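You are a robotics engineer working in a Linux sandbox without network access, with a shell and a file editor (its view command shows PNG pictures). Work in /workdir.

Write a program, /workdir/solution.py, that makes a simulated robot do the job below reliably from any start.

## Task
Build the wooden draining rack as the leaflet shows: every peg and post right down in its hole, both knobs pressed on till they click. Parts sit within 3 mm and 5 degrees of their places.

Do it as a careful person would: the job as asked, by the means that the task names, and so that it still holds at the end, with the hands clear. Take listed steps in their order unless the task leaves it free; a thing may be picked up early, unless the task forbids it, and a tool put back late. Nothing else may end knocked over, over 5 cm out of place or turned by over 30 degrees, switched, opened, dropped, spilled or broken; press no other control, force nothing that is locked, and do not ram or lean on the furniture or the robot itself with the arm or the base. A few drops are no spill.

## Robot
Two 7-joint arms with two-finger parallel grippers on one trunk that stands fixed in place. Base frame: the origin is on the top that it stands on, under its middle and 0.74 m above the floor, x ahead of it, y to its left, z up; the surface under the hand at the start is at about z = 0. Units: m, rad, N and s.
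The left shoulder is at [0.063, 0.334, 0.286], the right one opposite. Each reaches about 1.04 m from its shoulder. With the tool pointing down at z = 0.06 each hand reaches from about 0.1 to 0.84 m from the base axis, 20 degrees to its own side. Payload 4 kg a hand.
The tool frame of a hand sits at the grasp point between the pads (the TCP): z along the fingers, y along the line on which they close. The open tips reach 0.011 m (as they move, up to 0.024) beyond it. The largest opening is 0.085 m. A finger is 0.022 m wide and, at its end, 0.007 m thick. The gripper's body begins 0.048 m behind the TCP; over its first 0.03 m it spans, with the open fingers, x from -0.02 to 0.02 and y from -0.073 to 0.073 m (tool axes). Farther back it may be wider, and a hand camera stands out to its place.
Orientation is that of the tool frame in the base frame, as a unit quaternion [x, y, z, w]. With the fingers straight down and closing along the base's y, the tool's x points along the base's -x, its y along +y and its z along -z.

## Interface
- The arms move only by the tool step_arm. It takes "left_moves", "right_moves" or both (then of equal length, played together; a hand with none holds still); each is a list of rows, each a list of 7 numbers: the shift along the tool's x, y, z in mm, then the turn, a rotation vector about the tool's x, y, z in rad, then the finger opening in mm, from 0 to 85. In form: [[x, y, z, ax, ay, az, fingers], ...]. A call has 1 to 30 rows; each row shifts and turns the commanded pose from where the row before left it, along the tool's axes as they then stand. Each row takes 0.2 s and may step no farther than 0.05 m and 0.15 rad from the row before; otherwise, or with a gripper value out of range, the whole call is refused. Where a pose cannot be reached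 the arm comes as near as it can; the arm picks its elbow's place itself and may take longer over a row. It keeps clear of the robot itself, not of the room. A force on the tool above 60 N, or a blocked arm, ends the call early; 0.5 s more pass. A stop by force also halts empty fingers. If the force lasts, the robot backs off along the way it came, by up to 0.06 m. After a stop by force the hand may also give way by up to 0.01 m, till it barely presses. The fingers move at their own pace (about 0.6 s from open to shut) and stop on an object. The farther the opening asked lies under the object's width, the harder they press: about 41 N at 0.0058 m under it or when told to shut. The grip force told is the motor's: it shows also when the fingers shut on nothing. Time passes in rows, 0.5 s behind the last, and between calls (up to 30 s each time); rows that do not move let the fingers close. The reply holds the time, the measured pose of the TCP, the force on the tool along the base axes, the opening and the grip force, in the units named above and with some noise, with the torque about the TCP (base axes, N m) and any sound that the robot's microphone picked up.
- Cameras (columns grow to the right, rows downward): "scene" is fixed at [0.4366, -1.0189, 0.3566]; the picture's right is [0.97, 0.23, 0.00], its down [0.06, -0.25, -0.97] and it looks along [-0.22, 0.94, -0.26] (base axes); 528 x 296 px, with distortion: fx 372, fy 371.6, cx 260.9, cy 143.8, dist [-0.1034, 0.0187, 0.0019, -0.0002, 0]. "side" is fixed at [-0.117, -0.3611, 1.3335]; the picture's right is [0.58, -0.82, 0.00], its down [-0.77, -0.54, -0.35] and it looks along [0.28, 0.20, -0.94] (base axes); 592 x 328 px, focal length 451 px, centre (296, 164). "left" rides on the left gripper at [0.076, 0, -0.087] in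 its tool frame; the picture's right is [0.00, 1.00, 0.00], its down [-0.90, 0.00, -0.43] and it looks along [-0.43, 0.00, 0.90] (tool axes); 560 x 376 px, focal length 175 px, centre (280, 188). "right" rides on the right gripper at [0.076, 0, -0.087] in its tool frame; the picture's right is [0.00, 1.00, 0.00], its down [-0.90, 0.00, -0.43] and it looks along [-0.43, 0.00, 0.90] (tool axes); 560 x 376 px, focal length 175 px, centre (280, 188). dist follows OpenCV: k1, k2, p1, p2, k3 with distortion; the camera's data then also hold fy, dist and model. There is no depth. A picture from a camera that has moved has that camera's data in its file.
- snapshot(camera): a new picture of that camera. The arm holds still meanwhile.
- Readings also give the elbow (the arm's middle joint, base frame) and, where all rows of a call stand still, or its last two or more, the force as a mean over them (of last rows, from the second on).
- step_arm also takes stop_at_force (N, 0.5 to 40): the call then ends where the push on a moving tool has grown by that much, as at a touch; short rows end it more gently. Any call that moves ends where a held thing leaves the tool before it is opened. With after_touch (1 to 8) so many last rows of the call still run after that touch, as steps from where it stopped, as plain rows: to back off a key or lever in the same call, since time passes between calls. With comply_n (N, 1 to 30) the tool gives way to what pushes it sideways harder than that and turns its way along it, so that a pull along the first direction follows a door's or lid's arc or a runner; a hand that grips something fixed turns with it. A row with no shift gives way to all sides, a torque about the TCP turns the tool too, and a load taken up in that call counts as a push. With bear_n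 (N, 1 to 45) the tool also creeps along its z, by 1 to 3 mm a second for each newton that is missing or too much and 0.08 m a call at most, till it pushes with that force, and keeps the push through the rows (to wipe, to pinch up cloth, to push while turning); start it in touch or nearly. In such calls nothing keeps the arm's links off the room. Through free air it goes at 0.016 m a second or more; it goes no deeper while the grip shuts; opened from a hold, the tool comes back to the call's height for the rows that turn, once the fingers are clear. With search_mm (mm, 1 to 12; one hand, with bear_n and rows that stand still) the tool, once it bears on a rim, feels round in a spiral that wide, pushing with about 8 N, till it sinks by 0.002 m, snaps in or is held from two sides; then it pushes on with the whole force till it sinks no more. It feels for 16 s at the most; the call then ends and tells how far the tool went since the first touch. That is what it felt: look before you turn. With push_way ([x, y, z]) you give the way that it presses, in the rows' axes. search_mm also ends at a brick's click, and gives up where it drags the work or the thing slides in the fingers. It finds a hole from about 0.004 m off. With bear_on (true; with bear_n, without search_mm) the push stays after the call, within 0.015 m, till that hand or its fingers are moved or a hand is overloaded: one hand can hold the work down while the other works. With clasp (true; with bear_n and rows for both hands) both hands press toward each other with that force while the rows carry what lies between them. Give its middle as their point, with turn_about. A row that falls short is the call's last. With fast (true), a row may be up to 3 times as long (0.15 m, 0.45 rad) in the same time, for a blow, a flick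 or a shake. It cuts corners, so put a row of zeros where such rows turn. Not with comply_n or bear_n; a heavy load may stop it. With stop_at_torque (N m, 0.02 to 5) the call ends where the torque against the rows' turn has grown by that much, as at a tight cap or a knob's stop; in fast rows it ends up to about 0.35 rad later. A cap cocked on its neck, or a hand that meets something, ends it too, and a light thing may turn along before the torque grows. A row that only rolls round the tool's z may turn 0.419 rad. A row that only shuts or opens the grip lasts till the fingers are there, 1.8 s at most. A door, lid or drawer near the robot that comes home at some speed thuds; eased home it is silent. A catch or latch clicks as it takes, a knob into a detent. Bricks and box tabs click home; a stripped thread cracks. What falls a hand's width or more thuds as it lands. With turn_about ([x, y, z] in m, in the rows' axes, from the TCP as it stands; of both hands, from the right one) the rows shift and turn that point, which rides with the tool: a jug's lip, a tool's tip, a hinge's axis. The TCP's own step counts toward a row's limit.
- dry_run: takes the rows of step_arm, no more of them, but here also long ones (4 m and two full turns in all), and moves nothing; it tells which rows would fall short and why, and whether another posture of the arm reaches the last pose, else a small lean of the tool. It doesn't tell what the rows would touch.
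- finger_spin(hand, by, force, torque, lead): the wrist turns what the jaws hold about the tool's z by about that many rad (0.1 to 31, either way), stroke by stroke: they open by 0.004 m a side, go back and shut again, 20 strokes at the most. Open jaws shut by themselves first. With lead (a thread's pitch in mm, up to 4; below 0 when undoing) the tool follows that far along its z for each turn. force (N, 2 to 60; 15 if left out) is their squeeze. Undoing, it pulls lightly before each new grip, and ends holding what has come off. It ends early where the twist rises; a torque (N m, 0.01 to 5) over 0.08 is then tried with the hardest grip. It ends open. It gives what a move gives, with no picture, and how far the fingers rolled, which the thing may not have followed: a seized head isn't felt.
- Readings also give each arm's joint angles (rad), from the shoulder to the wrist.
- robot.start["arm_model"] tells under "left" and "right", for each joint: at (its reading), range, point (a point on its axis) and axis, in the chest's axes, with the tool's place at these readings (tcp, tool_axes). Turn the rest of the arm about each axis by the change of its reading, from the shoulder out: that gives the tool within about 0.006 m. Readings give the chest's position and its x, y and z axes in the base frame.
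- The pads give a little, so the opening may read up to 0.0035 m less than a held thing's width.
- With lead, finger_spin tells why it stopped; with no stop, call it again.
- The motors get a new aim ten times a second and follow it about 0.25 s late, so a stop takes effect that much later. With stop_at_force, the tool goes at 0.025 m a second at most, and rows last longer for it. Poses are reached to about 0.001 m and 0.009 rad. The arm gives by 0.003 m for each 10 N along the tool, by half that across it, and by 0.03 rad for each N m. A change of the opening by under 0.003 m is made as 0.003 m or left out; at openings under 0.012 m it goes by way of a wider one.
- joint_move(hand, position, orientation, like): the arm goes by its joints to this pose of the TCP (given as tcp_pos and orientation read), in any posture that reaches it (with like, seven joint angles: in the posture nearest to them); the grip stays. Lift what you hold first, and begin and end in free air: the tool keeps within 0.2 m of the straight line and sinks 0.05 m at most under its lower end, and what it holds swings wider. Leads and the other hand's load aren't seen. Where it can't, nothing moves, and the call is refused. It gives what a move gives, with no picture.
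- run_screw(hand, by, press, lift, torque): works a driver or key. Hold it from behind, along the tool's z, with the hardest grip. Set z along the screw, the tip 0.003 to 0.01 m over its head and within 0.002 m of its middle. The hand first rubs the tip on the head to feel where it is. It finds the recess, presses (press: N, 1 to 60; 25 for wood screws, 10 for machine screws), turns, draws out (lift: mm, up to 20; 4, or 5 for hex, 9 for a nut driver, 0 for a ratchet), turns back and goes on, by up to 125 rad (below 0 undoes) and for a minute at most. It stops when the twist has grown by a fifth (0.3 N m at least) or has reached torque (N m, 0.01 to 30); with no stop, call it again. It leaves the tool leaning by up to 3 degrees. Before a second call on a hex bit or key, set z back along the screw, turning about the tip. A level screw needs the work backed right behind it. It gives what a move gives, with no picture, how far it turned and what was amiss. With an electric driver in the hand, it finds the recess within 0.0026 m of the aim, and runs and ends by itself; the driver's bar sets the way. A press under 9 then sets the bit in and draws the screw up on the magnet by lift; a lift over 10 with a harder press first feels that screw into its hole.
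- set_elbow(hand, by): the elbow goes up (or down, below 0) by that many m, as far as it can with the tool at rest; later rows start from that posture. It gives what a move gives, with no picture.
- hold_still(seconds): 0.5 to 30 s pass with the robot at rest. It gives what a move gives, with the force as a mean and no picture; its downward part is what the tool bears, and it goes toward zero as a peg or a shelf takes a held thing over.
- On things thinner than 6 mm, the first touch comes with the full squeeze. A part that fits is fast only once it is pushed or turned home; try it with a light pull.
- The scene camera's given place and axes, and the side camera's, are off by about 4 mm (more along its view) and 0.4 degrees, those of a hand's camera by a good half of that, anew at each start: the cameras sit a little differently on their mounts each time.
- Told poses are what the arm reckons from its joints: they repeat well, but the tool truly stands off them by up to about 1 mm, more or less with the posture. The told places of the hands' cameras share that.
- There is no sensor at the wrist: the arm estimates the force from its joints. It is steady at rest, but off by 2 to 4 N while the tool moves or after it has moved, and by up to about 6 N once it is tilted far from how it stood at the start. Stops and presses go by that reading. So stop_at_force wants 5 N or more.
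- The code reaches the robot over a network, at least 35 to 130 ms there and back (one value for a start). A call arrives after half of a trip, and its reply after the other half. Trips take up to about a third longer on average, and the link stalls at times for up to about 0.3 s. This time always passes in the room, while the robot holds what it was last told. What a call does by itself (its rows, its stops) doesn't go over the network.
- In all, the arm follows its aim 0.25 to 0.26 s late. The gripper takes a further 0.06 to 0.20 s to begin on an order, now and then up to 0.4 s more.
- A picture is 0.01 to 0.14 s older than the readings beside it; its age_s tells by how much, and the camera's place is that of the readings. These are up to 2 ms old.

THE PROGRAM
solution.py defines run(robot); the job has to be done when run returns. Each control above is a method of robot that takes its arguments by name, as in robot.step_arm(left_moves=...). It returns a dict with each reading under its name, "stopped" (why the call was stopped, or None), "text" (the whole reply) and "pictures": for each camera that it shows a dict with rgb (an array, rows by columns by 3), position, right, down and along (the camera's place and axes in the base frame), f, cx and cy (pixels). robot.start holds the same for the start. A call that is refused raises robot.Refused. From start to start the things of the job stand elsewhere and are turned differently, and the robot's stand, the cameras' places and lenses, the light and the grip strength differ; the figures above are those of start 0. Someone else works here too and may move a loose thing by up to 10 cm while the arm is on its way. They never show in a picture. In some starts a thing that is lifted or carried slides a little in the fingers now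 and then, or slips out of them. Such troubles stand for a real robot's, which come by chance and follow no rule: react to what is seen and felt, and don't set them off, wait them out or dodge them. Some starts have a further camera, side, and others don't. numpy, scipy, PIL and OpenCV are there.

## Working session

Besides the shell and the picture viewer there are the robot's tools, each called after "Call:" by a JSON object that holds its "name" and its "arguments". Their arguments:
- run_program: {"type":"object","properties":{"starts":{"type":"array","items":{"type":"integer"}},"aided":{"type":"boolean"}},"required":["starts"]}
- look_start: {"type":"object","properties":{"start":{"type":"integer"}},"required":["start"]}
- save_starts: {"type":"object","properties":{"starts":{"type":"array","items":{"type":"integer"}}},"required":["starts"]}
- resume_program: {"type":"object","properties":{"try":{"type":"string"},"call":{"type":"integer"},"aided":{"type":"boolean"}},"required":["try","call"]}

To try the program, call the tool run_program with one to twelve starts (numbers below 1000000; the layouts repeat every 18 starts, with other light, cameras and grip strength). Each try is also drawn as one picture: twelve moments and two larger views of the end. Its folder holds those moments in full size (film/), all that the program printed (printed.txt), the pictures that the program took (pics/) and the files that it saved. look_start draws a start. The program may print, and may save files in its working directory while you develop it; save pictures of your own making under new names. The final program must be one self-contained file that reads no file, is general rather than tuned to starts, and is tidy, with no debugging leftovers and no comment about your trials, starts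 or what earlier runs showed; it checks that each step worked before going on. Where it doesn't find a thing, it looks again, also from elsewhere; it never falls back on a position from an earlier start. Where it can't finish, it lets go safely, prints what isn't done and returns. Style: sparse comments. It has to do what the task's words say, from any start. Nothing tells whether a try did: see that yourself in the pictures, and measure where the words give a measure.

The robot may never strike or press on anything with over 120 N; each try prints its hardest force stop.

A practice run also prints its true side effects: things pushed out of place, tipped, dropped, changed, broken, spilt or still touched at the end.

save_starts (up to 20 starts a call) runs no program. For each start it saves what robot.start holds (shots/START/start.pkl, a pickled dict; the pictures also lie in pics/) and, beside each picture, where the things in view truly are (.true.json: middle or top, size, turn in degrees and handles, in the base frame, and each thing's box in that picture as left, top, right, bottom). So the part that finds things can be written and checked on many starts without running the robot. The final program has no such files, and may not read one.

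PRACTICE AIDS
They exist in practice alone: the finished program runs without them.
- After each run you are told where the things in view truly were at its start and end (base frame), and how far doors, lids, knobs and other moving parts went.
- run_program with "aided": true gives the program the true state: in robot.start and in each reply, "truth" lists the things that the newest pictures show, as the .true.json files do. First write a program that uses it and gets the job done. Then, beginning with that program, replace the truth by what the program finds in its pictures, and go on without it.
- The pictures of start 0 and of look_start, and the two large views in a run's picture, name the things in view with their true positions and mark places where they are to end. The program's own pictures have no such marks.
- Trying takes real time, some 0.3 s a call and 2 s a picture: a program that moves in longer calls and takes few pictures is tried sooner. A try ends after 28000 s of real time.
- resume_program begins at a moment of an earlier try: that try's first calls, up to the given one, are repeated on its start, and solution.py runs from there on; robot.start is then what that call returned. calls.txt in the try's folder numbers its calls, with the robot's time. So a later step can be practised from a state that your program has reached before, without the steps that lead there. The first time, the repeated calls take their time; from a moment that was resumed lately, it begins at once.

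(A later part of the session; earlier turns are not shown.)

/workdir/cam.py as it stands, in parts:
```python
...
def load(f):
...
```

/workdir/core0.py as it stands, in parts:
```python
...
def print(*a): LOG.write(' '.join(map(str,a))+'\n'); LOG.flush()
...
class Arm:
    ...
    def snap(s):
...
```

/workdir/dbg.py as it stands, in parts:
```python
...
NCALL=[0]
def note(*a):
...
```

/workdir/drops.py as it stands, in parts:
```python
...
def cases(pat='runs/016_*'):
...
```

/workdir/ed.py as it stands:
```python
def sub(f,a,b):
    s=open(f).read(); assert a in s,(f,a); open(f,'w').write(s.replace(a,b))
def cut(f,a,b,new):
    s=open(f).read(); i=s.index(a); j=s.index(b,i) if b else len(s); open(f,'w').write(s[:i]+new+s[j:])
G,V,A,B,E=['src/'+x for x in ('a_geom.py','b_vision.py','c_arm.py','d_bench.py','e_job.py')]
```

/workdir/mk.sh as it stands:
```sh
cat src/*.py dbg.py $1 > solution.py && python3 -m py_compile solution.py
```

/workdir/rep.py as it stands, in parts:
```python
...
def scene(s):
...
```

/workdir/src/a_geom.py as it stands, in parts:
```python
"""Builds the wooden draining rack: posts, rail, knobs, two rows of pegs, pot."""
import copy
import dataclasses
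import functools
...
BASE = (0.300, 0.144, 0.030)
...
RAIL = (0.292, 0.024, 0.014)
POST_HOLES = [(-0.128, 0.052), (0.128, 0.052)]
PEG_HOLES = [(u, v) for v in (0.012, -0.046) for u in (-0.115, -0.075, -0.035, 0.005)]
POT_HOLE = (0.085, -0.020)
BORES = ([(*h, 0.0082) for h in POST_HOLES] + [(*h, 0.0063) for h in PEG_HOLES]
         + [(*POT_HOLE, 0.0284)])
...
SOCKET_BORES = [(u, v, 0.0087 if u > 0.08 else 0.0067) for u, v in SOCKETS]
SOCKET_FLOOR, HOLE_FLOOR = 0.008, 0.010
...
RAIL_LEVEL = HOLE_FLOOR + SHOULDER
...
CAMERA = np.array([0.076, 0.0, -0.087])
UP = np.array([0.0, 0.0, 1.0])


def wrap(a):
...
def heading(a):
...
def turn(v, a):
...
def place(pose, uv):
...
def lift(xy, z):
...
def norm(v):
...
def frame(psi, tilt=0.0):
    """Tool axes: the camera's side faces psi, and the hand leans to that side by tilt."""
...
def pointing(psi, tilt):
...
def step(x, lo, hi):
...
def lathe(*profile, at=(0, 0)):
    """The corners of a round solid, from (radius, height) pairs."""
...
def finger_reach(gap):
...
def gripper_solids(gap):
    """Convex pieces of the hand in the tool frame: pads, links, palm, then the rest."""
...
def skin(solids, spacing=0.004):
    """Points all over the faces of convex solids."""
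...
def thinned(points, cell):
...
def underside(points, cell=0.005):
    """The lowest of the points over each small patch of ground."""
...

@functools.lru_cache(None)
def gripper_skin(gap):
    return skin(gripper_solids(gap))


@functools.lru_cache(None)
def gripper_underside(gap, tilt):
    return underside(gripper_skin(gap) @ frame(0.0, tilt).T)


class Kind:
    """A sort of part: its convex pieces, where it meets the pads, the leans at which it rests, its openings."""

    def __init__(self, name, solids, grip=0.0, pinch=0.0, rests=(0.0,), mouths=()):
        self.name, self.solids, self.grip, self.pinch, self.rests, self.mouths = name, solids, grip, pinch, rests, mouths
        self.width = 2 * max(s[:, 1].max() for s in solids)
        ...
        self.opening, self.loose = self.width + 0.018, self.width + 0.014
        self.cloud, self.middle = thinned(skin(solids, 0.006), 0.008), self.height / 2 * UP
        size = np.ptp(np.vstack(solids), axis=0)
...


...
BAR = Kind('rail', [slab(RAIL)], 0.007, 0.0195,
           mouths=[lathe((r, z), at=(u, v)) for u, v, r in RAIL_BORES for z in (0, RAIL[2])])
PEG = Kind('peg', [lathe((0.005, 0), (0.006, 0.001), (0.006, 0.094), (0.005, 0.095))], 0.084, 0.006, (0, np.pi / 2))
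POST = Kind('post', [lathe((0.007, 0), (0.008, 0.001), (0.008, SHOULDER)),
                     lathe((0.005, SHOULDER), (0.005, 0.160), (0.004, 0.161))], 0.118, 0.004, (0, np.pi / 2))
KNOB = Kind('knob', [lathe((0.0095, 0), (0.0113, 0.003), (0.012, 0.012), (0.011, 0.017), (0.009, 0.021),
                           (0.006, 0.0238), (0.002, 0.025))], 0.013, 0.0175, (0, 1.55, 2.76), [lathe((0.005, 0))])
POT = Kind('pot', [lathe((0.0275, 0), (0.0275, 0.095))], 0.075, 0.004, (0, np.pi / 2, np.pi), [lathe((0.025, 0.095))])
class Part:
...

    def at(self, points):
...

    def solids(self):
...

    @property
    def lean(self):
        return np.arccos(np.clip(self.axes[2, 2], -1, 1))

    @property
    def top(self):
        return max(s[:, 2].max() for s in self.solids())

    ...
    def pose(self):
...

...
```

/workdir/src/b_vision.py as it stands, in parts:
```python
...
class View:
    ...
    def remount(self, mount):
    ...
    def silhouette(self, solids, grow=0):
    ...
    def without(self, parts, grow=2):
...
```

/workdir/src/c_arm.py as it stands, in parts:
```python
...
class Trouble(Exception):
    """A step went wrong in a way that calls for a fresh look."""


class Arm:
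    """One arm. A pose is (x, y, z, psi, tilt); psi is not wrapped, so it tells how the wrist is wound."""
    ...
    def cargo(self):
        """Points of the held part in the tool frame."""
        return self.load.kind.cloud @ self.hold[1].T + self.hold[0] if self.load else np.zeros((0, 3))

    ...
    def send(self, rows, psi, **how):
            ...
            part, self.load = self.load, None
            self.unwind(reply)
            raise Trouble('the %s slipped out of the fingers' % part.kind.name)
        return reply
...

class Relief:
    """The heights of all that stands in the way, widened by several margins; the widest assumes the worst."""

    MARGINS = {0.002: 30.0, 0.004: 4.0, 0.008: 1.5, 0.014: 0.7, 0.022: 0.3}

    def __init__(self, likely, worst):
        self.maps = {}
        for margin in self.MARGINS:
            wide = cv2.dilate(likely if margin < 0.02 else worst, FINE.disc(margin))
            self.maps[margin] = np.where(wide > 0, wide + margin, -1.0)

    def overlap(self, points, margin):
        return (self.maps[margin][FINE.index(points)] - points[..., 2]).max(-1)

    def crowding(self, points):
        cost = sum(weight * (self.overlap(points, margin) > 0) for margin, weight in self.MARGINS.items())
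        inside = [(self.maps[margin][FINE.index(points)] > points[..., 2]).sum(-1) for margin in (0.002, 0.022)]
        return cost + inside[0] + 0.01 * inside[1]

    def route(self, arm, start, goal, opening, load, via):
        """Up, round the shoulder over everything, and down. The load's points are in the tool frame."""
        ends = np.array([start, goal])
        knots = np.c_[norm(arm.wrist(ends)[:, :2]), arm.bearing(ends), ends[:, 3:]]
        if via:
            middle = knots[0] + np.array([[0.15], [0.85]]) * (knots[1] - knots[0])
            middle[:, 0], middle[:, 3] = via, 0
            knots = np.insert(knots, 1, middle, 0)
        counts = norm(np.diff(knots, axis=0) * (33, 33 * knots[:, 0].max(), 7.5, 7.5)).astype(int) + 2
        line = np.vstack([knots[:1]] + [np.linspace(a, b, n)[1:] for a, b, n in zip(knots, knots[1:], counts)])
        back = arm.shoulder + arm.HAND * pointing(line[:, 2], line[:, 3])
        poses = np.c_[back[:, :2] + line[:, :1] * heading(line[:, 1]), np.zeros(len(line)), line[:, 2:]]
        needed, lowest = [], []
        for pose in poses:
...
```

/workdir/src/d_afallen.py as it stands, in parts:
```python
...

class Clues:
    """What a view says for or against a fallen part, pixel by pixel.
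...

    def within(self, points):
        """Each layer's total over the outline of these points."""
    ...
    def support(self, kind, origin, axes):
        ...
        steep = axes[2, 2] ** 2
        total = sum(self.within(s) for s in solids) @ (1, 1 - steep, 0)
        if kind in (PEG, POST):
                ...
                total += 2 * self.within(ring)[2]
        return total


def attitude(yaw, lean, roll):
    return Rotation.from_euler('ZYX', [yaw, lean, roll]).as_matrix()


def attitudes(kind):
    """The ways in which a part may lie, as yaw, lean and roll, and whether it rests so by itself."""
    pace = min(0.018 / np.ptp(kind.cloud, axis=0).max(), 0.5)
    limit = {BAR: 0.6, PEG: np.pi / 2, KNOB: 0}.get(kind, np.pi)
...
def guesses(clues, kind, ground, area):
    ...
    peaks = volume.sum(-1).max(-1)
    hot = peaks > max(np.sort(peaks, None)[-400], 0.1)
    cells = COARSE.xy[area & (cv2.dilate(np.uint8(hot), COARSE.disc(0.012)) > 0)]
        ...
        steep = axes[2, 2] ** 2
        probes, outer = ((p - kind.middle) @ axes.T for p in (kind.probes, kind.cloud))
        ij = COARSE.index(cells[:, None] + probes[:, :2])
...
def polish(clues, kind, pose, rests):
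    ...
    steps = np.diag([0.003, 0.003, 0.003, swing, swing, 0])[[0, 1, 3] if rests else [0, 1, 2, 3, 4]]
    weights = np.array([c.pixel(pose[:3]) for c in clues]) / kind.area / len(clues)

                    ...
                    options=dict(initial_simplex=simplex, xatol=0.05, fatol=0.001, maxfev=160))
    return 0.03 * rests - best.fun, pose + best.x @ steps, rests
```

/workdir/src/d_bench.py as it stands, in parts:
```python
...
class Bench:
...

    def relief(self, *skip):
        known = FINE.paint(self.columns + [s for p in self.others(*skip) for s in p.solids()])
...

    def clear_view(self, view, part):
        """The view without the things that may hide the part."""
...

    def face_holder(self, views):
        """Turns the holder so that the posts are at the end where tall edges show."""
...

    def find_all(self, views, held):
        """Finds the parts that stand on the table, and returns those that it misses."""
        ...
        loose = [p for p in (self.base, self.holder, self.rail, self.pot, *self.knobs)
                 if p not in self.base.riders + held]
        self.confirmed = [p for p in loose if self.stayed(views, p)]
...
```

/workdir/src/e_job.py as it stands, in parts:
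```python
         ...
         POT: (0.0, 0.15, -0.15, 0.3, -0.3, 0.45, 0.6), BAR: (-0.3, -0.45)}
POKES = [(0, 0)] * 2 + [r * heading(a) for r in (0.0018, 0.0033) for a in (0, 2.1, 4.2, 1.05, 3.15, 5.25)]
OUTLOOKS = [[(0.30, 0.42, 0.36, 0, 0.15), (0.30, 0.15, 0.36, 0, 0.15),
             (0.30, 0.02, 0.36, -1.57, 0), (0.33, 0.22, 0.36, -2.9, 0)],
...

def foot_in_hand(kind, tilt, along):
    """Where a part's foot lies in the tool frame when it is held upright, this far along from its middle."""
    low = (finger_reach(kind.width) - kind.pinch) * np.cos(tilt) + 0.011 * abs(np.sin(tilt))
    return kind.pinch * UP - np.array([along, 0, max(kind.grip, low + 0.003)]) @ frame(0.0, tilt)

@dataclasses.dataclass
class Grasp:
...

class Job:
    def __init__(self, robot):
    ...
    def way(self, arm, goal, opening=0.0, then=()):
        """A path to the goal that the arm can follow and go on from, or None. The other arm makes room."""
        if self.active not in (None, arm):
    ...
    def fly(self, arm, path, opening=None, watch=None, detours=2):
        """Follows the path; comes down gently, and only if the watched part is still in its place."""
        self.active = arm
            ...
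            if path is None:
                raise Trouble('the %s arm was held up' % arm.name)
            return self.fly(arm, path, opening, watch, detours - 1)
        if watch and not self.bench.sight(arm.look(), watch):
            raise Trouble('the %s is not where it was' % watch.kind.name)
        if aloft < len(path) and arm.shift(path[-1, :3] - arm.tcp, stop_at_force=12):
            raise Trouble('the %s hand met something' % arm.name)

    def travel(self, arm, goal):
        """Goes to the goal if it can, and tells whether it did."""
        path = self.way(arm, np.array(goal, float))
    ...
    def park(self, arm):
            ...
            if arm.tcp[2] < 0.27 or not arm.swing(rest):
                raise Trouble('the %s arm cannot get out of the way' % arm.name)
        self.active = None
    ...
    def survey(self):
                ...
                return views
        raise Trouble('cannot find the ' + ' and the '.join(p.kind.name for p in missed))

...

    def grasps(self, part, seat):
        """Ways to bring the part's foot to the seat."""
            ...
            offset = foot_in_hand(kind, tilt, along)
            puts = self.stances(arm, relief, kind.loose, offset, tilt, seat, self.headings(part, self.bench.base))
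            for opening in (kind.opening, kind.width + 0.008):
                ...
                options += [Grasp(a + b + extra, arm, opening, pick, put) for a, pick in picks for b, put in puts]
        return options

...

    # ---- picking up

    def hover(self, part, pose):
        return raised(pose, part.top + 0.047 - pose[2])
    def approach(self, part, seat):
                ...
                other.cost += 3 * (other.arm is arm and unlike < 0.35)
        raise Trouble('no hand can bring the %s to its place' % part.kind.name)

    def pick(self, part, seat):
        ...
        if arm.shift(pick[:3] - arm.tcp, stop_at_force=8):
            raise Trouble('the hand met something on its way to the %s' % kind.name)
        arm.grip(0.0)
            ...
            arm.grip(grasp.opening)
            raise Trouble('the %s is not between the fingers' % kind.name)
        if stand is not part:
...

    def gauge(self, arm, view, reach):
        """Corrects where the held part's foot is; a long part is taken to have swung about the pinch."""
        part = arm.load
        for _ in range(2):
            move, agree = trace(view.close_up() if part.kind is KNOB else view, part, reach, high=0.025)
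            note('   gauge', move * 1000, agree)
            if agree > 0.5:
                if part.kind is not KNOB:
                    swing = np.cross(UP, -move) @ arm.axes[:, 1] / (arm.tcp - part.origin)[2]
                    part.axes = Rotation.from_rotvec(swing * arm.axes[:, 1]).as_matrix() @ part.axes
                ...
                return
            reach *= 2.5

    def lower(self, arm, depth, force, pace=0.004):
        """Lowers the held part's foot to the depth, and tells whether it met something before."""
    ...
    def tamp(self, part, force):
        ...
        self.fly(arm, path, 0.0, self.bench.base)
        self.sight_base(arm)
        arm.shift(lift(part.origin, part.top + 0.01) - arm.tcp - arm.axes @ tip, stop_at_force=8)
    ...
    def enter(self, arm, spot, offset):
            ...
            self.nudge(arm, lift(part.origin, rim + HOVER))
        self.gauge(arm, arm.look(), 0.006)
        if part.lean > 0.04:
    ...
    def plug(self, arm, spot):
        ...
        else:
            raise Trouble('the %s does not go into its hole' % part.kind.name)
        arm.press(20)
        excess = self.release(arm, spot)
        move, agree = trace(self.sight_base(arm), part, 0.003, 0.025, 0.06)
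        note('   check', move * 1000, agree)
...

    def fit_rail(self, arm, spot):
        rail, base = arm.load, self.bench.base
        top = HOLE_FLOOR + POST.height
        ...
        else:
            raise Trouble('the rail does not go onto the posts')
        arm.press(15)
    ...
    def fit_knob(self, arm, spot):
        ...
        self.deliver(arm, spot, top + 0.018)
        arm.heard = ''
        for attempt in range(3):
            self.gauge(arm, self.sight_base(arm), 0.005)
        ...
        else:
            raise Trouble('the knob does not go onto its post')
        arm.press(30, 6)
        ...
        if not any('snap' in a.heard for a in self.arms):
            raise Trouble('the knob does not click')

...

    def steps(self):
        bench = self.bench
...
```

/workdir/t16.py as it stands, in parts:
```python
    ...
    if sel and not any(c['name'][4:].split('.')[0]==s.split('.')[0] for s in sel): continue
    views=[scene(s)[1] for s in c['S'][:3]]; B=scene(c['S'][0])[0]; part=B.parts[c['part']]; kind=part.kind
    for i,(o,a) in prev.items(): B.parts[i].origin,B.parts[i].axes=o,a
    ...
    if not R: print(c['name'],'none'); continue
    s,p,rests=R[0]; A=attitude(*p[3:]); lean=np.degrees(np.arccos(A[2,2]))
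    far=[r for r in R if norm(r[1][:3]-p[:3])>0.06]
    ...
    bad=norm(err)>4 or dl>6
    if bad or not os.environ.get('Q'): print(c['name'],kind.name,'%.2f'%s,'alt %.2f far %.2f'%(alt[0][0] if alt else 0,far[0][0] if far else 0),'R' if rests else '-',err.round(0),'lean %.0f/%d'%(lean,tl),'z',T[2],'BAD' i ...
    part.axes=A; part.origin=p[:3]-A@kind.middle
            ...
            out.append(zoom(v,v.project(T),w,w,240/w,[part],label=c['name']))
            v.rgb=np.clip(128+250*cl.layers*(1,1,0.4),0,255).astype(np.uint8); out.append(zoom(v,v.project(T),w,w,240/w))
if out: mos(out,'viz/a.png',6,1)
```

View /workdir/viz/a.png

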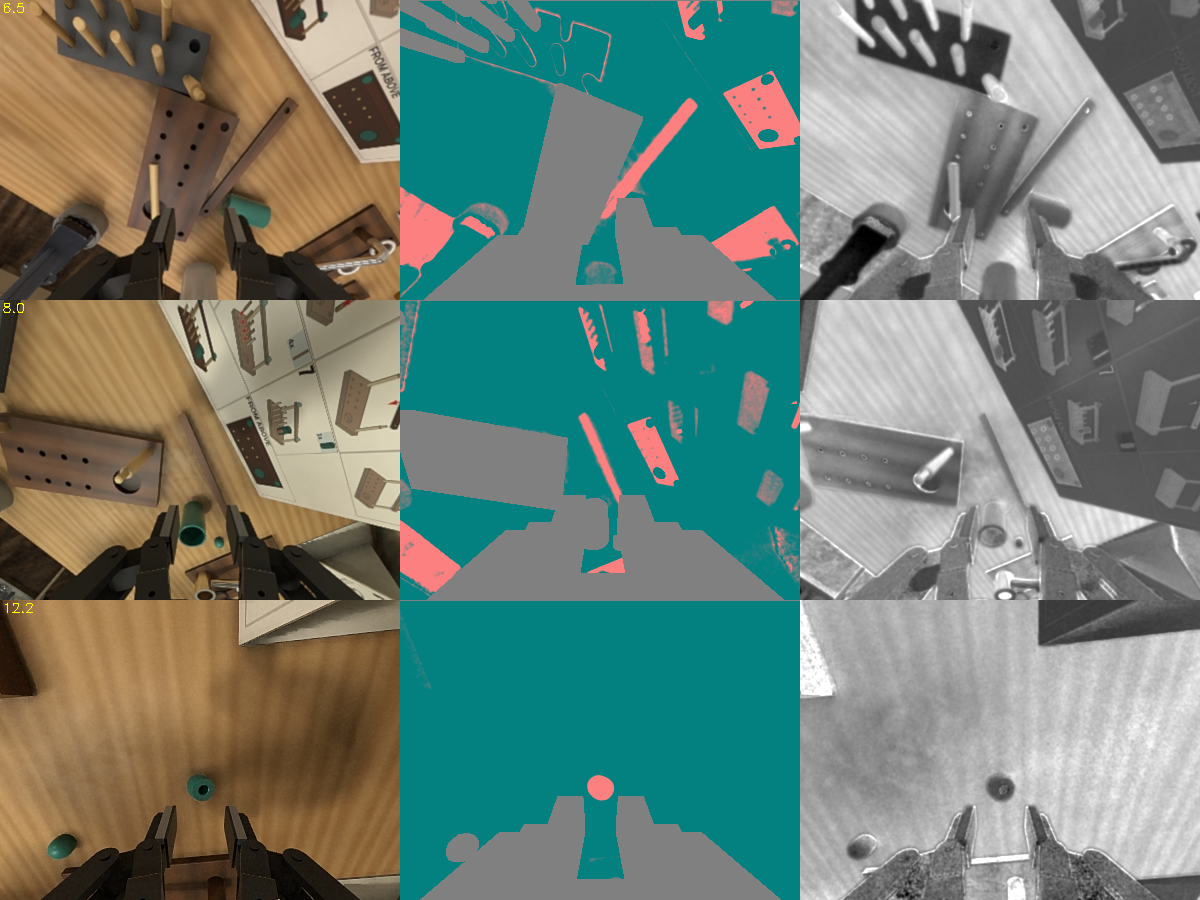

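```bash
cd /workdir && cat > e10.py <<'E'
from ed import *
F='src/d_afallen.py'
cut(F,"class Clues:","    def within(",'''def local_mean(image, weight, sigma):
    return cv2.GaussianBlur(image * (weight + 1e-4), (0, 0), sigma) / cv2.GaussianBlur(weight + 1e-4, (0, 0), sigma)


class Clues:
    """What a view says for or against a fallen part, pixel by pixel.

    The layers: what counts for any face of it, what counts only for faces lit from
    above, what counts for its dark openings, and pale streaks on the table.
    """

    def __init__(self, view, kind, base, holder, known):
        self.view, free = view, view.without(known).free
        solid, lit, dark, streak = np.zeros((4, *free.shape), np.float32)
        if kind is BAR:
            solid = (view.wood - 0.5) * ~view.silhouette(base.solids(), 2)
            dark = step(local_mean(view.light, view.wood, 8) - view.light, 0.2, 0.7) - 0.4
        elif kind in (KNOB, POT):
            shade = step(local_mean(view.light, view.teal, 20) - view.light, 0.15, 0.6)
            solid, dark = np.maximum(view.teal - 0.5, -0.5 * step(view.light, -1.9, -1.3)), shade - 0.4
        else:
            tan = step(view.yellow, -0.25, -0.15) * step(view.yellow - view.red + 0.1 * view.light, -0.13, -0.07)
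            stands = view.silhouette(base.solids() + holder.solids())
            inside, outside = (ndimage.binary_erosion(m, iterations=2, border_value=1) for m in (stands, ~stands))
            pale = view.light - 2 * view.red
            streak = tan * step(pale - local_mean(pale, view.table * outside * free, 6), 0.07, 0.22) * outside
            solid, lit = (tan - 0.5) * inside, streak - 0.3 * outside
        self.layers = np.float32(np.stack([solid, lit, dark, streak], -1) * free[..., None])
        self.layers[0] = 0
        self.sums = self.layers.cumsum(1) - self.layers / 2

''')
sub(F,"@ (1, 1 - steep, 0)","@ (1, 1 - steep, 0, 0)")
sub(F,"peaks > max(","peaks >= max(")
sub(F,"""        return total


def att""","""        return total

    def grain(self, kind, origin, axes):
        \"\"\"How far a pale streak runs on past the ends of a rod lying so, as the table's grain does.\"\"\"
        beyond = [(kind.solids[0] + way * (kind.height + 0.004) * UP) @ axes.T + origin for way in (-1, 1)]
        return (1 - axes[2, 2] ** 2) * sum(self.within(s)[3] for s in beyond) / 2


def att""")
sub(F,"""    return 0.03 * rests - best.fun, pose + best.x @ steps, rests""","""    pose = pose + best.x @ steps
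    axes = attitude(*pose[3:])
    grain = weights @ [c.grain(kind, pose[:3] - axes @ kind.middle, axes) for c in clues]
    return 0.015 * rests - best.fun - grain, pose, rests""")
sub(F,"weights = np.array([c.pixel(pose[:3]) for c in clues]) / kind.area / len(clues)","weights = np.array([c.pixel(pose[:3]) for c in clues]) / kind.area / len(clues)")
sub('t16.py',"for s in c['S'][:3]]; B","for s in c['S']]; B")
sub('t16.py',"np.arccos(A[2,2])","np.arccos(np.clip(A[2,2],-1,1))")
sub('t16.py',"cl.layers*","cl.layers[...,:3]*"); sub('t17.py',"cl.layers*","cl.layers[...,:3]*")
sub('t16.py',"if bad or not os.environ.get('Q')","if bad or (far and far[0][0]>0.6*s) or (alt and kind is KNOB and alt[0][0]>s-0.015) or not os.environ.get('Q')")
E
python3 e10.py; Q=1 timeout 560 python3 t16.py 2>&1 | cut -c5-
```

```text
1.4 peg 0.21 alt 0.03 far 0.03 - [ 0. -1.  5.] lean 0/0 z 0.072 BAD
local 0.21 [-0. -1.  5.] 1.0
1.5 peg 0.08 alt 0.07 far 0.07 R [ 73. -36. -72.] lean 90/0 z 0.078 BAD
local 0.07 [ 1.  1. -2.] 0.0
1.9 peg 0.50 alt 0.37 far 0.37 R [-1.  1. -0.] lean 90/90 z 0.036 
2.0 knob 0.29 alt 0.28 far 0.00 R [-1.  1.  0.] lean 89/89 z 0.012 
2.1 knob 0.33 alt 0.31 far 0.00 R [0. 0. 0.] lean 89/88 z 0.012 
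2.7 peg 0.15 alt 0.08 far 0.08 R [-2. -2. -8.] lean 90/100 z 0.014 BAD
local 0.15 [-2. -2. -8.] 90.0
2.9 pot 0.38 alt 0.31 far 0.07 - [ 1. -1. -5.] lean 63/63 z 0.055 BAD
local 0.38 [ 1. -1. -5.] 63.0
3.7 peg 0.06 alt 0.05 far 0.04 - [ 12. -19. -44.] lean 4/90 z 0.006 BAD
local 0.06 [ 21. -28. -44.] 174.0
4.2 peg 0.09 alt 0.08 far 0.08 R [-442. -357.    0.] lean 90/90 z 0.006 BAD
local 0.07 [2. 5. 0.] 90.0
4.3 peg 0.07 alt 0.06 far 0.06 R [-117.   48.   40.] lean 0/90 z 0.006 BAD
local 0.06 [-32.  20.   0.] 90.0
4.4 peg 0.28 alt 0.21 far 0.21 R [ 0. -1.  0.] lean 90/90 z 0.03 
4.5 peg 0.11 alt 0.07 far 0.07 - [-3.  3. 13.] lean 12/12 z 0.055 BAD
local 0.11 [-4.  3. 18.] 13.0
4.6 peg 0.17 alt 0.10 far 0.00 R [ 4. 40.  0.] lean 90/90 z 0.006 BAD
local 0.17 [ 4. 40.  0.] 90.0
4.7 peg 0.29 alt 0.15 far 0.15 R [ 50. 148.  24.] lean 90/90 z 0.006 BAD
local 0.15 [ -2. -36.   0.] 90.0
4.8 peg 0.28 alt 0.05 far 0.05 R [156.  -4.  24.] lean 90/90 z 0.006 BAD
local 0.05 [1. 3. 0.] 90.0
10.0 post 0.12 alt 0.11 far 0.00 R [2. 4. 0.] lean 90/90 z 0.008 BAD
local 0.12 [-0.  4.  0.] 90.0
10.2 pot 0.03 alt -0.07 far 0.00 - [-3. -1. -7.] lean 172/0 z 0.048 BAD
local 0.03 [-3. -1. -7.] 172.0
10.3 knob 0.34 alt 0.33 far 0.00 R [-0. -1.  0.] lean 89/88 z 0.012 
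12.0 rail 0.09 alt 0.06 far 0.06 - [-248.  172.   56.] lean 90/0 z 0.037 BAD
local 0.02 [ 7. -2. -0.] 0.0
12.1 pot 0.33 alt 0.31 far 0.00 - [-4. -0. -8.] lean 98/90 z 0.028 BAD
local 0.33 [-3. -0. -8.] 99.0
6.0 post 0.05 alt 0.05 far 0.00 - [10.  9.  7.] lean 166/12 z 0.088 BAD
local 0.05 [10.  9.  7.] 166.0
6.3 knob 0.25 alt 0.23 far 0.00 R [-2. -1.  1.] lean 0/89 z 0.012 BAD
local 0.25 [-2. -1.  1.] 0.0
6.4 knob 0.25 alt 0.25 far 0.00 R [1. 3. 1.] lean 0/88 z 0.012 BAD
local 0.25 [1. 3. 1.] 0.0
7.3 knob 0.27 alt 0.26 far 0.00 R [-0.  3.  0.] lean 89/89 z 0.012 
8.2 knob 0.16 alt 0.16 far 0.00 R [ 19. 195.  -1.] lean 89/0 z 0.013 BAD
local 0.13 [-0.  0. -0.] 0.0
9.2 knob 0.33 alt 0.32 far 0.00 R [ 0. -2. -1.] lean 89/0 z 0.043 BAD
local 0.33 [ 0. -2. -1.] 89.0
```

```bash
cd /workdir && cat > t18.py <<'E'
from drops import *
from t16b import ground_of
for c in cases('runs/01[67]_*'):
    if not c['truth'] or c['truth']['name']!='cutlery pot': continue
    T=np.array(c['truth']['centre']); views=[scene(s)[1] for s in c['S']]; B=scene(c['S'][0])[0]; part=B.pot
    known=[p for p in B.parts[2:] if p is not part and p.origin[0]>-0.9]
    clues=[Clues(v,POT,B.base,B.holder,known) for v in views]
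    G=guesses(clues,POT,ground_of(B),norm(COARSE.xy-T[:2])<0.05)
    s,p,_=max([polish(clues,POT,*g) for g in G if g[1] or c['name'].endswith('2.9')],key=lambda r:r[0]); A=attitude(*p[3:]); o=p[:3]-A@POT.middle
    res=[[],[]]
    for v in views:
        for k,h in enumerate((0.095,0)):
            ring=np.vstack([lathe((r,h)) for r in (0.007,0.014,0.02)])@A.T+o; d=v.pos-ring.mean(0)
            if d@A[:,2]*(1-2*k)/norm(d)>0.2 and v.without(known).sees(ring).mean()>0.6: res[k].append('%.1f'%np.median(v.sample(v.light,ring)))
    print(c['name'],'%.0f'%np.degrees(p[4]),'mouth',res[0],'bottom',res[1])
E
sed -n 1,6p t16.py > t16b.py; python3 t18.py
```

```text
016_1.10 90 mouth [] bottom ['-0.6', '-0.4']
016_2.9 63 mouth [] bottom []
016_3.9 90 mouth [] bottom ['-0.8']
016_4.9 90 mouth [] bottom ['-0.5', '-0.6']
017_10.2 180 mouth [] bottom ['-1.1', '-1.2', '-1.9', '-1.9', '-1.5']
017_12.1 90 mouth ['-0.9'] bottom []
017_6.2 90 mouth [] bottom ['-0.8', '-0.6']
017_7.1 90 mouth [] bottom ['-0.5']
017_8.1 90 mouth [] bottom []
017_9.1 90 mouth [] bottom []
```

```bash
cd /workdir && cat > e10.py <<'E'
from ed import *
import os
F='src/d_afallen.py'
sub(F,"""            shade = step(local_mean(view.light, view.teal, 20) - view.light, 0.15, 0.6)
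            solid, dark = np.maximum(view.teal - 0.5, -0.5 * step(view.light, -1.9, -1.3)), shade - 0.4
""","""            solid = np.maximum(view.teal - 0.5, -0.5 * step(view.light, -1.9, -1.3))
            bore = step(local_mean(view.light, view.teal, 20) - view.light, 0.15, 0.6) - 0.4
            dark = bore if kind is KNOB else step(-view.light, 0.6, 1.1) - 0.5
""")
sub(F,"for p in (kind.probes, kind.cloud))","for p in (kind.probes, kind.corners))")
sub(F,"np.ptp(kind.cloud, axis=0).max()","kind.length")
sub(F,"""    weights = np.array([c.pixel(pose[:3]) for c in clues]) / kind.area / len(clues)
""","""    clues = sorted(clues, key=lambda c: norm(c.view.pos - pose[:3]) - c.view.sees(pose[:3]))[:6]
    weights = np.array([c.pixel(pose[:3]) for c in clues]) / (kind.width * kind.length * len(clues))
""")
sub(F,"return 0.015 * rests - best.fun - grain, pose, rests","return (1 + 0.08 * rests) * (-best.fun - grain), pose, rests")
cut(G,"        self.cloud, self.middle =","\n\nBOARD",'''        self.corners, self.cloud = np.vstack(solids), thinned(skin(solids, 0.006), 0.008)
        size = np.ptp(self.corners, axis=0)
        self.length, self.middle = size.max(), self.height / 2 * UP
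        self.probes = np.linspace(-0.5, 0.5, 12)[:, None] * np.eye(3)[size.argmax()] * (self.length - 0.006) + self.middle
''')
sub(G,"""@functools.lru_cache(None)
def gripper_underside(gap, tilt):
    return underside(gripper_skin(gap) @ frame(0.0, tilt).T)
""","""@functools.lru_cache(None)
def gripper_underside(gap, tilt):
    return underside(gripper_skin(gap) @ frame(0.0, tilt).T)


@functools.lru_cache(None)
def gripper_shell(gap, tilt):
    front = gripper_skin(gap)[gripper_skin(gap)[:, 2] > -0.2]
    return np.vstack([thinned(front, 0.01) @ frame(0.0, tilt).T, gripper_underside(gap, tilt)])


def gripper_depth(gap, tilt):
    \"\"\"How far the hand's lowest point lies under the TCP.\"\"\"
    return -(np.vstack(gripper_solids(gap)) @ frame(0.0, tilt)[2]).min()
""")
sub(G,"""    @property
    def top(self):""","""    @property
    def middle(self):
        return self.at(self.kind.middle)

    @property
    def top(self):""")
sub(G,"UP = np.array([0.0, 0.0, 1.0])","UP = np.array([0.0, 0.0, 1.0])\nNOTHING = np.zeros((0, 3))")
sub(A,'''    """A step went wrong in a way that calls for a fresh look."""
''','''    """A step went wrong in a way that calls for a fresh look: at the parts named, or else at everything."""

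    def __init__(self, text, *parts):
        super().__init__(text)
        self.parts = parts
''')
sub(A,"if self.load else np.zeros((0, 3))","if self.load else NOTHING")
sub(A,"""            self.unwind(reply)
            raise Trouble('the %s slipped out of the fingers' % part.kind.name)""","""            self.unwind(self.robot.hold_still(seconds=3))
            raise Trouble('the %s slipped out of the fingers' % part.kind.name, part)""")
cut(A,"class Relief:","    def route(",'''class Relief:
    """The heights of all that stands in the way, widened by several margins; the widest assumes the worst.

    A roof is a slab that the hand may pass under.
    """

    MARGINS = {0.002: 30.0, 0.004: 4.0, 0.008: 1.5, 0.014: 0.7, 0.022: 0.3}

    def __init__(self, likely, worst, roof=None):
        self.maps, self.roof = {}, roof
        for margin in self.MARGINS:
            wide = cv2.dilate(likely if margin < 0.02 else worst, FINE.disc(margin))
            self.maps[margin] = np.where(wide > 0, wide + margin, -1.0)

    def hand(self, gap, tilt):
        return (gripper_shell if self.roof else gripper_underside)(round(gap, 3), round(tilt, 2))

    def depths(self, points, *margins):
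        """For each margin, how deep the points lie in something."""
        index, beside = FINE.index(points), np.inf
        if self.roof:
            beside = (abs((points - self.roof.middle) @ self.roof.axes) - np.ptp(self.roof.kind.corners, axis=0) / 2).max(-1)
        return [np.maximum(self.maps[m][index] - points[..., 2], m - beside) for m in margins]

    def overlap(self, points, margin):
        return self.depths(points, margin)[0].max(-1)

    def crowding(self, points):
        inside = [(depth > 0).sum(-1) for depth in self.depths(points, *self.MARGINS)]
        return sum(w * (n > 0) for w, n in zip(self.MARGINS.values(), inside)) + inside[0] + 0.01 * inside[-1]

''')
cut(B,"    def relief(self","    def clear_view",'''    def heights(self, *skip):
        """The heights of all but these parts: as they are likely to be, and at worst."""
        known = FINE.paint(self.columns + [s for p in self.others(*skip) for s in p.solids()])
        inward = cv2.distanceTransform(np.uint8(self.clutter > 0), cv2.DIST_L2, 5) * FINE.cell
        return np.maximum(known, np.minimum(self.clutter, 0.02 + 1.7 * inward)), np.maximum(known, self.clutter)

    def relief(self, *skip):
        return Relief(*self.heights(*skip))

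    def nooks(self, part, level):
        """The relief for work close above a level, and under the rail."""
        roof = self.rail if self.rail in self.base.riders else None
        return Relief(*(h * (h > level + 0.001) for h in self.heights(part, roof)), roof)

    def room(self, part, level):
        """For each place, how far it is from the table's edge and from anything higher than the level."""
        free = (self.heights(part)[1] <= level + 0.001) & self.table[COARSE.index(FINE.xy)]
        return cv2.distanceTransform(np.uint8(free), cv2.DIST_L2, 5) * FINE.cell

    def free_spots(self, part):
        room = np.minimum(self.room(part, 0.0), 0.09) - 0.03 * norm(FINE.xy - part.middle[:2])
        room[(FINE.xy[..., 0] < 0.12) | (abs(FINE.xy[..., 1]) > 0.55)] = -1
        spots = []
        while len(spots) < 10 and room.max() > 0.025:
            spots.append((room.max(), FINE.xy[np.unravel_index(room.argmax(), room.shape)]))
            room[norm(FINE.xy - spots[-1][1]) < 0.06] = -1
        return spots

    def ground(self, holes=True):
        """The heights of the faces that a part may fall on."""
        heights = COARSE.paint(self.base.solids() + self.holder.solids())
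        for stand, bores, floor in ((self.base, BORES, HOLE_FLOOR), (self.holder, SOCKET_BORES, SOCKET_FLOOR)) * holes:
            for u, v, r in bores:
                heights[norm(COARSE.xy - place(stand.pose, (u, v))) < r] = floor
        return heights

    def level(self, point):
        height = float(self.ground(False)[COARSE.index(point)])
        return height * (height < point[2])

    def astray(self):
        """The loose parts that don't stand upright on the table."""
        return [p for p in self.others(*self.base.riders, *self.holder.riders) if p.lean > 0.05 or p.origin[2] > 0.004]

''')
sub(B,"    def face_holder(",'''    def hunt(self, views, part, known, reach, seats):
        """Searches for a part that may lie anyhow, or sit at one of the seats, and tells whether it found it."""
        kind = part.kind
        clues = [Clues(v, kind, self.base, self.holder, known) for v in views]
        cluttered = cv2.erode(self.clutter, FINE.disc(0.02))[FINE.index(COARSE.xy)] > 0
        area = self.table & ~cluttered & (norm(COARSE.xy - part.middle[:2]) < reach)
        starts = guesses(clues, kind, self.ground(), area)
        starts += [(np.r_[seat + kind.middle, self.base.pose[2], 0, 0], True) for seat in seats]
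        found = sorted([polish(clues, kind, *start) for start in starts], key=lambda f: -f[0])
        note('   hunt', kind.name, len(views), [(f[0], f[1][:3], f[1][3:5], int(f[2])) for f in found[:2]])
        if not found or found[0][0] < 0.045:
            return False
        pose = found[0][1]
        up = attitude(*pose[3:])[:, 2]
        if kind is not BAR:
            up *= -1 if kind is PEG and up[2] < 0 else 1
            pose[3:5] = np.arctan2(up[1], up[0]), np.arctan2(norm(up[:2]), up[2])
        part.axes = attitude(*pose[3:])
        part.origin = pose[:3] - part.axes @ kind.middle
        return True

    def shows(self, views, part):
        """Tells whether the views bear out the part's pose, or at least don't speak against it."""
        clues = [Clues(v, part.kind, self.base, self.holder, self.others(part, self.base, self.holder)) for v in views]
        support = [c.support(part.kind, part.origin, part.axes) * c.pixel(part.middle) for c in clues]
        note('   shows', part.kind.name, np.array(support) / (part.kind.width * part.kind.length))
        return np.mean(support) > -0.02 * part.kind.width * part.kind.length

    def face_holder(''')
sub(B,"def find_all(self, views, held):","def find_all(self, views, skip):")
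sub(B,"if p not in self.base.riders + held]","if p not in self.base.riders + skip]")
os.rename(E,'src/g_job.py')
E
python3 e10.py && sed -i "s/'d_bench.py','e_job.py')\]/'d_bench.py','e_move.py')]\nF,T,J=['src\/'+x for x in ('d_afallen.py','f_tidy.py','g_job.py')]/" ed.py && cat > src/e_move.py <<'E'


# ---------------------------------------------------------------- getting about and looking round

OUTLOOKS = [[(0.30, 0.42, 0.36, 0, 0.15), (0.30, 0.15, 0.36, 0, 0.15),
             (0.30, 0.02, 0.36, -1.57, 0), (0.33, 0.22, 0.36, -2.9, 0)],
            [(0.22, 0.56, 0.36, 1.2, 0), (0.40, 0.30, 0.38, 0, 0), (0.24, 0.10, 0.34, -2.6, 0)]]


class Mover:
    """The two arms at the bench; one works while the other waits at the side."""

    def __init__(self, robot):
        self.arms = [Arm(robot, name) for name in ('right', 'left')]
        self.bench = Bench(self.arms)
        self.active = None

    def held(self):
        return [arm.load for arm in self.arms if arm.load]

    def way(self, arm, goal, opening=0.0, then=()):
        """A path to the goal that the arm can follow and go on from, or None. The other arm makes room."""
        if self.active not in (None, arm):
            self.park(self.active)
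        relief, opening = self.bench.relief(arm.load), max(opening, arm.opening, arm.gap)
        paths = relief.routes(arm, arm.pose, goal, opening, arm.cargo())
        return next((p for p in paths if arm.can(dense([*p, *then]))), None)

    def fly(self, arm, path, opening=None, watch=None, detours=2):
        """Follows the path; comes down gently, and only if the watched part is still in its place."""
        self.active = arm
        aloft = np.argmax(norm((path - path[-1]) * (1, 1, 0, 1, 1)) < 1e-6) + 1
        if not arm.follow(path[:aloft], opening):
            path = self.way(arm, path[-1]) if detours and not arm.stopped else None
            if path is None:
                raise Trouble('the %s arm was held up' % arm.name)
            return self.fly(arm, path, opening, watch, detours - 1)
        if watch:
            self.sight(arm, watch)
        if arm.tcp[2] > path[-1, 2] + 0.003:
            self.creep(arm, path[-1], 12)

    def creep(self, arm, pose, force=8):
        """Goes straight to the pose's place, which should be free."""
        if arm.shift(pose[:3] - arm.tcp, stop_at_force=force):
            raise Trouble('the %s hand met something' % arm.name)

    def sight(self, arm, part):
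        view = arm.look()
        if not self.bench.sight(view, part):
            raise Trouble('the %s is not where it was' % part.kind.name, part)
        return view

    def travel(self, arm, goal, opening=None):
        """Goes to the goal if it can, and tells whether it did."""
        path = self.way(arm, np.array(goal, float), opening or 0.0)
        if path is not None:
            self.fly(arm, path, opening)
        return path is not None

    def park(self, arm):
        rest = np.r_[arm.shoulder[:2] + (0.12, 0.31 * arm.side), 0.40, 1.2 * arm.side, 0.0]
        self.active = arm
        if not self.travel(arm, rest):
            arm.follow([raised(arm.pose, max(0.38 - arm.tcp[2], 0))])
            if arm.tcp[2] < 0.27 or not arm.swing(rest):
                raise Trouble('the %s arm cannot get out of the way' % arm.name)
        self.active = None

    def stances(self, arm, relief, opening, offset, tilt, target, psi=None, count=2, cargo=NOTHING, mark=None):
        """The best few hand poses, unlike each other, that put a point of the tool frame at the target.

        The cargo, in the tool frame, needs room too; the mark should be in the camera's view.
        """
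        bearing, axes = arm.bearing(np.r_[target, 0, 0]), frame(0.0, tilt)
        psi = bearing + (np.arange(-3.1, 3.11, 0.1) if psi is None else wrap(np.asarray(psi) - bearing))
        poses = np.c_[np.tile(target, (len(psi), 1)), psi, np.full(len(psi), tilt)]
        poses[:, :3] = spread(-(axes @ offset)[None], poses)[:, 0]
        cost = (np.maximum(arm.strain(poses), arm.strain(raised(poses, 0.05))) + 0.1 * abs(psi - bearing)
                + relief.crowding(spread(np.vstack([relief.hand(opening, tilt), cargo @ axes.T]), poses)))
        if mark is not None:
            line = mark + np.linspace(0.15, 1, 18)[:, None] * (spread((axes @ CAMERA)[None], poses) - mark)
            cost += 9 * (relief.overlap(line, 0.004) > 0)
        best = []
        while len(best) < count and cost.min() < 100:
            k = cost.argmin()
            best.append((cost[k], poses[k]))
            cost[abs(psi - psi[k]) < 0.8] = np.inf
        return best

    def circle(self, arm, point, aside, height):
        """Views of a point from three sides."""
        relief, opening = self.bench.relief(arm.load), None if arm.load else 0.085
        bearing, views = arm.bearing(np.r_[point, 0, 0]), []
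        for psi in bearing + np.array([2.0, 0.0, -2.0]) * np.copysign(1, arm.pose[3] - bearing):
            pose = np.r_[point[:2] + aside * heading(psi), height, psi, 0.0]
            pose[0] = max(pose[0], 0.22 if height > 0.2 else 0.1)
            out = arm.wrist(pose)[:2]
            pose[:2] += out / norm(out) * max(0.29 - norm(out), 0)
            hand = np.vstack([relief.hand(0.085, 0.0), arm.cargo() @ frame(0.0).T])
            pose = raised(pose, max(relief.overlap(spread(hand, pose[None]), 0.022)[0], 0))
            if self.travel(arm, pose, opening):
                views.append(arm.look().without(self.held(), 3))
        return views

    def peer(self, point, aside, height):
        """Such views, by the arm that is best placed for them and if need be by the other too."""
        views = []
        for arm in sorted(self.arms, key=lambda a: a.strain(np.r_[point[:2], height, a.bearing(np.r_[point, 0, 0]), 0])
                          + 4 * (a is not self.active) - 200 * bool(a.load)):
            if len(views) < 3 - bool(self.held()):
                views += self.circle(arm, point, aside, height)
        return views

    def overlook(self, poses):
        """Each arm's views from these places, which are given for the left one."""
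        views = {arm: [] for arm in self.arms}
        for arm in sorted(self.arms, key=lambda a: a is not self.active):
            for pose in poses:
                if self.travel(arm, np.multiply(pose, (1, arm.side, 1, arm.side, 1))):
                    views[arm].append(arm.look().without(self.held(), 3))
        return views

    def prepare(self):
        """Finds the parts, and the error of each hand's camera on its mount."""
        bench, views = self.bench, {arm: [] for arm in self.arms}
        for arm in self.arms:
            arm.follow([raised(arm.pose, max(0.38 - arm.tcp[2], 0))], 0.085)
        for arm in sorted(self.arms, key=lambda a: -a.side * a.tcp[1]):
            self.park(arm)
        for poses in OUTLOOKS:
            views = {arm: views[arm] + more for arm, more in self.overlook(poses).items()}
            every = sum(views.values(), [])
            missed = bench.find_all(every, [])
            if not missed:
                break
        else:
            raise Trouble('cannot find the ' + ' and the '.join(p.kind.name for p in missed))
        bench.map_clutter(every)
        for arm in self.arms[::-1]:
            close = self.circle(arm, bench.base.origin, 0.0, 0.22)
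            arm.mount, pose, error = calibrate(close, bench.base.pose, arm.mount)
            note('cal', arm.name, arm.mount * 1000, pose, error)
            bench.base.put(pose)
            views[arm] += close
            for view in views[arm]:
                view.remount(arm.mount)
        bench.find_all(every, [])
        bench.map_clutter(sum(views.values(), []))

    def seek(self, part, doubted, seats):
        """Finds a part that may have been moved or have fallen: from near its last place, then from elsewhere."""
        bench, known = self.bench, self.bench.others(part, *doubted)
        if part not in bench.base.riders + bench.holder.riders:
            part.origin = part.origin - UP * (part.at(part.kind.corners)[:, 2].min())
        views = self.peer(part.middle, 0.06, 0.27)
        for poses, reach in zip([[], *OUTLOOKS], (0.35, 0.6, 1.0)):
            views += sum(self.overlook(poses).values(), [])
            if part in (bench.base, bench.holder):
                if bench.stayed(views, part) or bench.find(views, part, [p for p in known if p not in part.riders]):
                    return
                continue
            loose = [p for p in known if p not in (bench.base, bench.holder)]
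            for _ in range(2):
                if not bench.hunt(views, part, loose, reach, seats):
                    break
                views += self.peer(part.middle, 0.04, part.top + 0.05)
                if bench.hunt(bench.nearest(views, part.middle)[:6], part, loose, 0.07, seats):
                    return
        raise Lost('cannot find the %s' % part.kind.name)
E
cat > src/f_tidy.py <<'E'


# ---------------------------------------------------------------- putting right what has fallen

def settings(kind, corners, up):
    """How a part, given in the tool frame, can be set on the table: quarter turns from upright, tilt, TCP height."""
    for quarters in {BAR: (0,), PEG: (0, 2, 1, -1)}.get(kind, (0, 1, -1)):
        tilt = wrap(np.arctan2(-up[0], -up[2]) + quarters * np.pi / 2)
        height = -(corners @ frame(0.0, tilt)[2]).min()
        if -1.1 < tilt < 0.85 and height > gripper_depth(kind.width, tilt):
            yield quarters, tilt, height


def way_out(nooks, sky, pose, opening, cargo):
    """A pose open to the sky that a straight, clear move from this one leads to, or None."""
    axes, back = frame(0.0, pose[4]), -pointing(pose[3], pose[4])
    hand = nooks.hand(opening, pose[4])
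    for way in (UP, back, lift(back, 0.05)):
        for distance in np.arange(0.012, 0.17, 0.012):
            out = pose + [*(distance * way / norm(way)), 0, 0]
            points = spread(np.vstack([hand, cargo @ axes.T]) if distance > 0.02 else hand, out[None])
            if nooks.overlap(points, 0.002)[0] > 0:
                break
            if distance > 0.02 and sky.overlap(points, 0.004)[0] < 0:
                return out


class Tidier(Mover):
    def grip(self, arm, part, opening):
        """Shuts the fingers on the part, which they draw into their middle."""
        arm.grip(0.0)
        if abs(arm.gap - part.kind.width + 0.001) > 0.003:
            arm.grip(opening)
            raise Trouble('the %s is not between the fingers' % part.kind.name, part)
        for stand in (self.bench.base, self.bench.holder):
            stand.riders = [p for p in stand.riders if p is not part]
        part.origin = part.origin - arm.axes[:, 1] * (arm.axes[:, 1] @ (part.middle - arm.tcp))
        arm.carry(part)

    def holds(self, part):
        """Clear grasps of a part that lies anyhow, after which it can be set down; the best come first."""
        kind, options = part.kind, []
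        yaw = np.arctan2(-part.axes[0, 1], part.axes[1, 1])
        psi = yaw + (np.arange(24) * np.pi / 12 if part.lean < 0.05 and kind is not BAR else np.array([0, np.pi]))
        points = [(u, 0, kind.grip) for u in (0, -0.06, 0.06, -0.12, 0.12)] if kind is BAR else \
            [(0, 0, z) for z in {KNOB: [0.013], POT: [0.075, 0.048]}.get(kind, [kind.grip, 0.048, 0.011])]
        pinch = kind.pinch if kind in (KNOB, POT, BAR) else 0.016
        for rank, point in enumerate(part.at(points)):
            level = self.bench.level(point)
            nooks = self.bench.nooks(part, level)
            for tilt in np.arange(-1.05, 0.61, 0.15):
                rise = level + 0.001 + gripper_depth(kind.width, tilt) - pinch * np.cos(tilt) - point[2]
                if rise > 0.008:
                    continue
                for arm, opening in itertools.product(self.arms, (kind.opening, kind.width + 0.008)):
                    for cost, pose in self.stances(arm, nooks, opening, pinch * UP, tilt, point + max(rise, 0) * UP, psi, 3):
                        corners, cloud = ((part.at(p) - pose[:3]) @ frame(*pose[3:]) for p in (kind.corners, kind.cloud))
                        ways = [q % 2 for q, _, _ in settings(kind, corners, part.axes[:, 2] @ frame(*pose[3:]))]
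                        palm = cloud[:, 2] < np.where(abs(cloud[:, 0]) < 0.026, -0.044, -0.075)
                        if cost < 30 and ways and not palm.any():
                            cost += 9 * min(ways) + 0.3 * rank + abs(tilt) + 200 * (kind.opening - opening)
                            options.append((cost + (arm is not self.active), arm, opening, pose, nooks))
        return sorted(options, key=lambda o: o[0])

    def take(self, part):
        """Picks up a part that lies anyhow, and returns the arm, or None if no hand gets at it."""
        sky, refusals = self.bench.relief(part), 0
        for cost, arm, opening, pose, nooks in self.holds(part)[:80]:
            out = way_out(nooks, sky, pose, opening, (part.at(part.kind.probes) - pose[:3]) @ frame(*pose[3:]))
            if out is None or refusals > 12:
                continue
            note('take', part.kind.name, cost, arm.name, opening, pose, out)
            path = self.way(arm, out, opening, [pose])
            refusals += path is None
            if path is not None:
                self.fly(arm, path, opening)
                if arm.shift(pose[:3] - arm.tcp, 0.01, stop_at_force=8) and norm(arm.tcp - pose[:3]) > 0.004:
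                    arm.shift(out[:3] - arm.tcp)
                    raise Trouble('the hand met something on its way to the %s' % part.kind.name, part)
                self.grip(arm, part, opening)
                arm.shift(0.002 * UP)
                arm.shift(out[:3] + 0.002 * UP - arm.tcp, 0.01, stop_at_force=20)
                return arm

    def set_down(self, arm):
        """Sets the held part on a free spot: upright if its grip allows, else laid so that it can be stood up next."""
        part, relief, options = arm.load, self.bench.relief(arm.load), []
        kind, corners = part.kind, part.kind.corners @ arm.hold[1].T + arm.hold[0]
        middle = arm.hold[1] @ kind.middle + arm.hold[0]
        for (quarters, tilt, height), (room, xy) in itertools.product(settings(kind, corners, arm.hold[1][:, 2]),
                                                                      self.bench.free_spots(part)):
            target, headings = lift(xy, height + middle @ frame(0.0, tilt)[2]), [(0.0, None)]
            if quarters % 2:
                nexts = self.stances(arm, relief, kind.opening, 0.016 * UP, -0.9, target + 0.005 * UP)
                headings = [(12 + cost, [pose[3] + np.pi * (quarters > 0)]) for cost, pose in nexts]
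            for extra, psi in headings:
                options += [(cost + extra - 60 * room, pose) for cost, pose in
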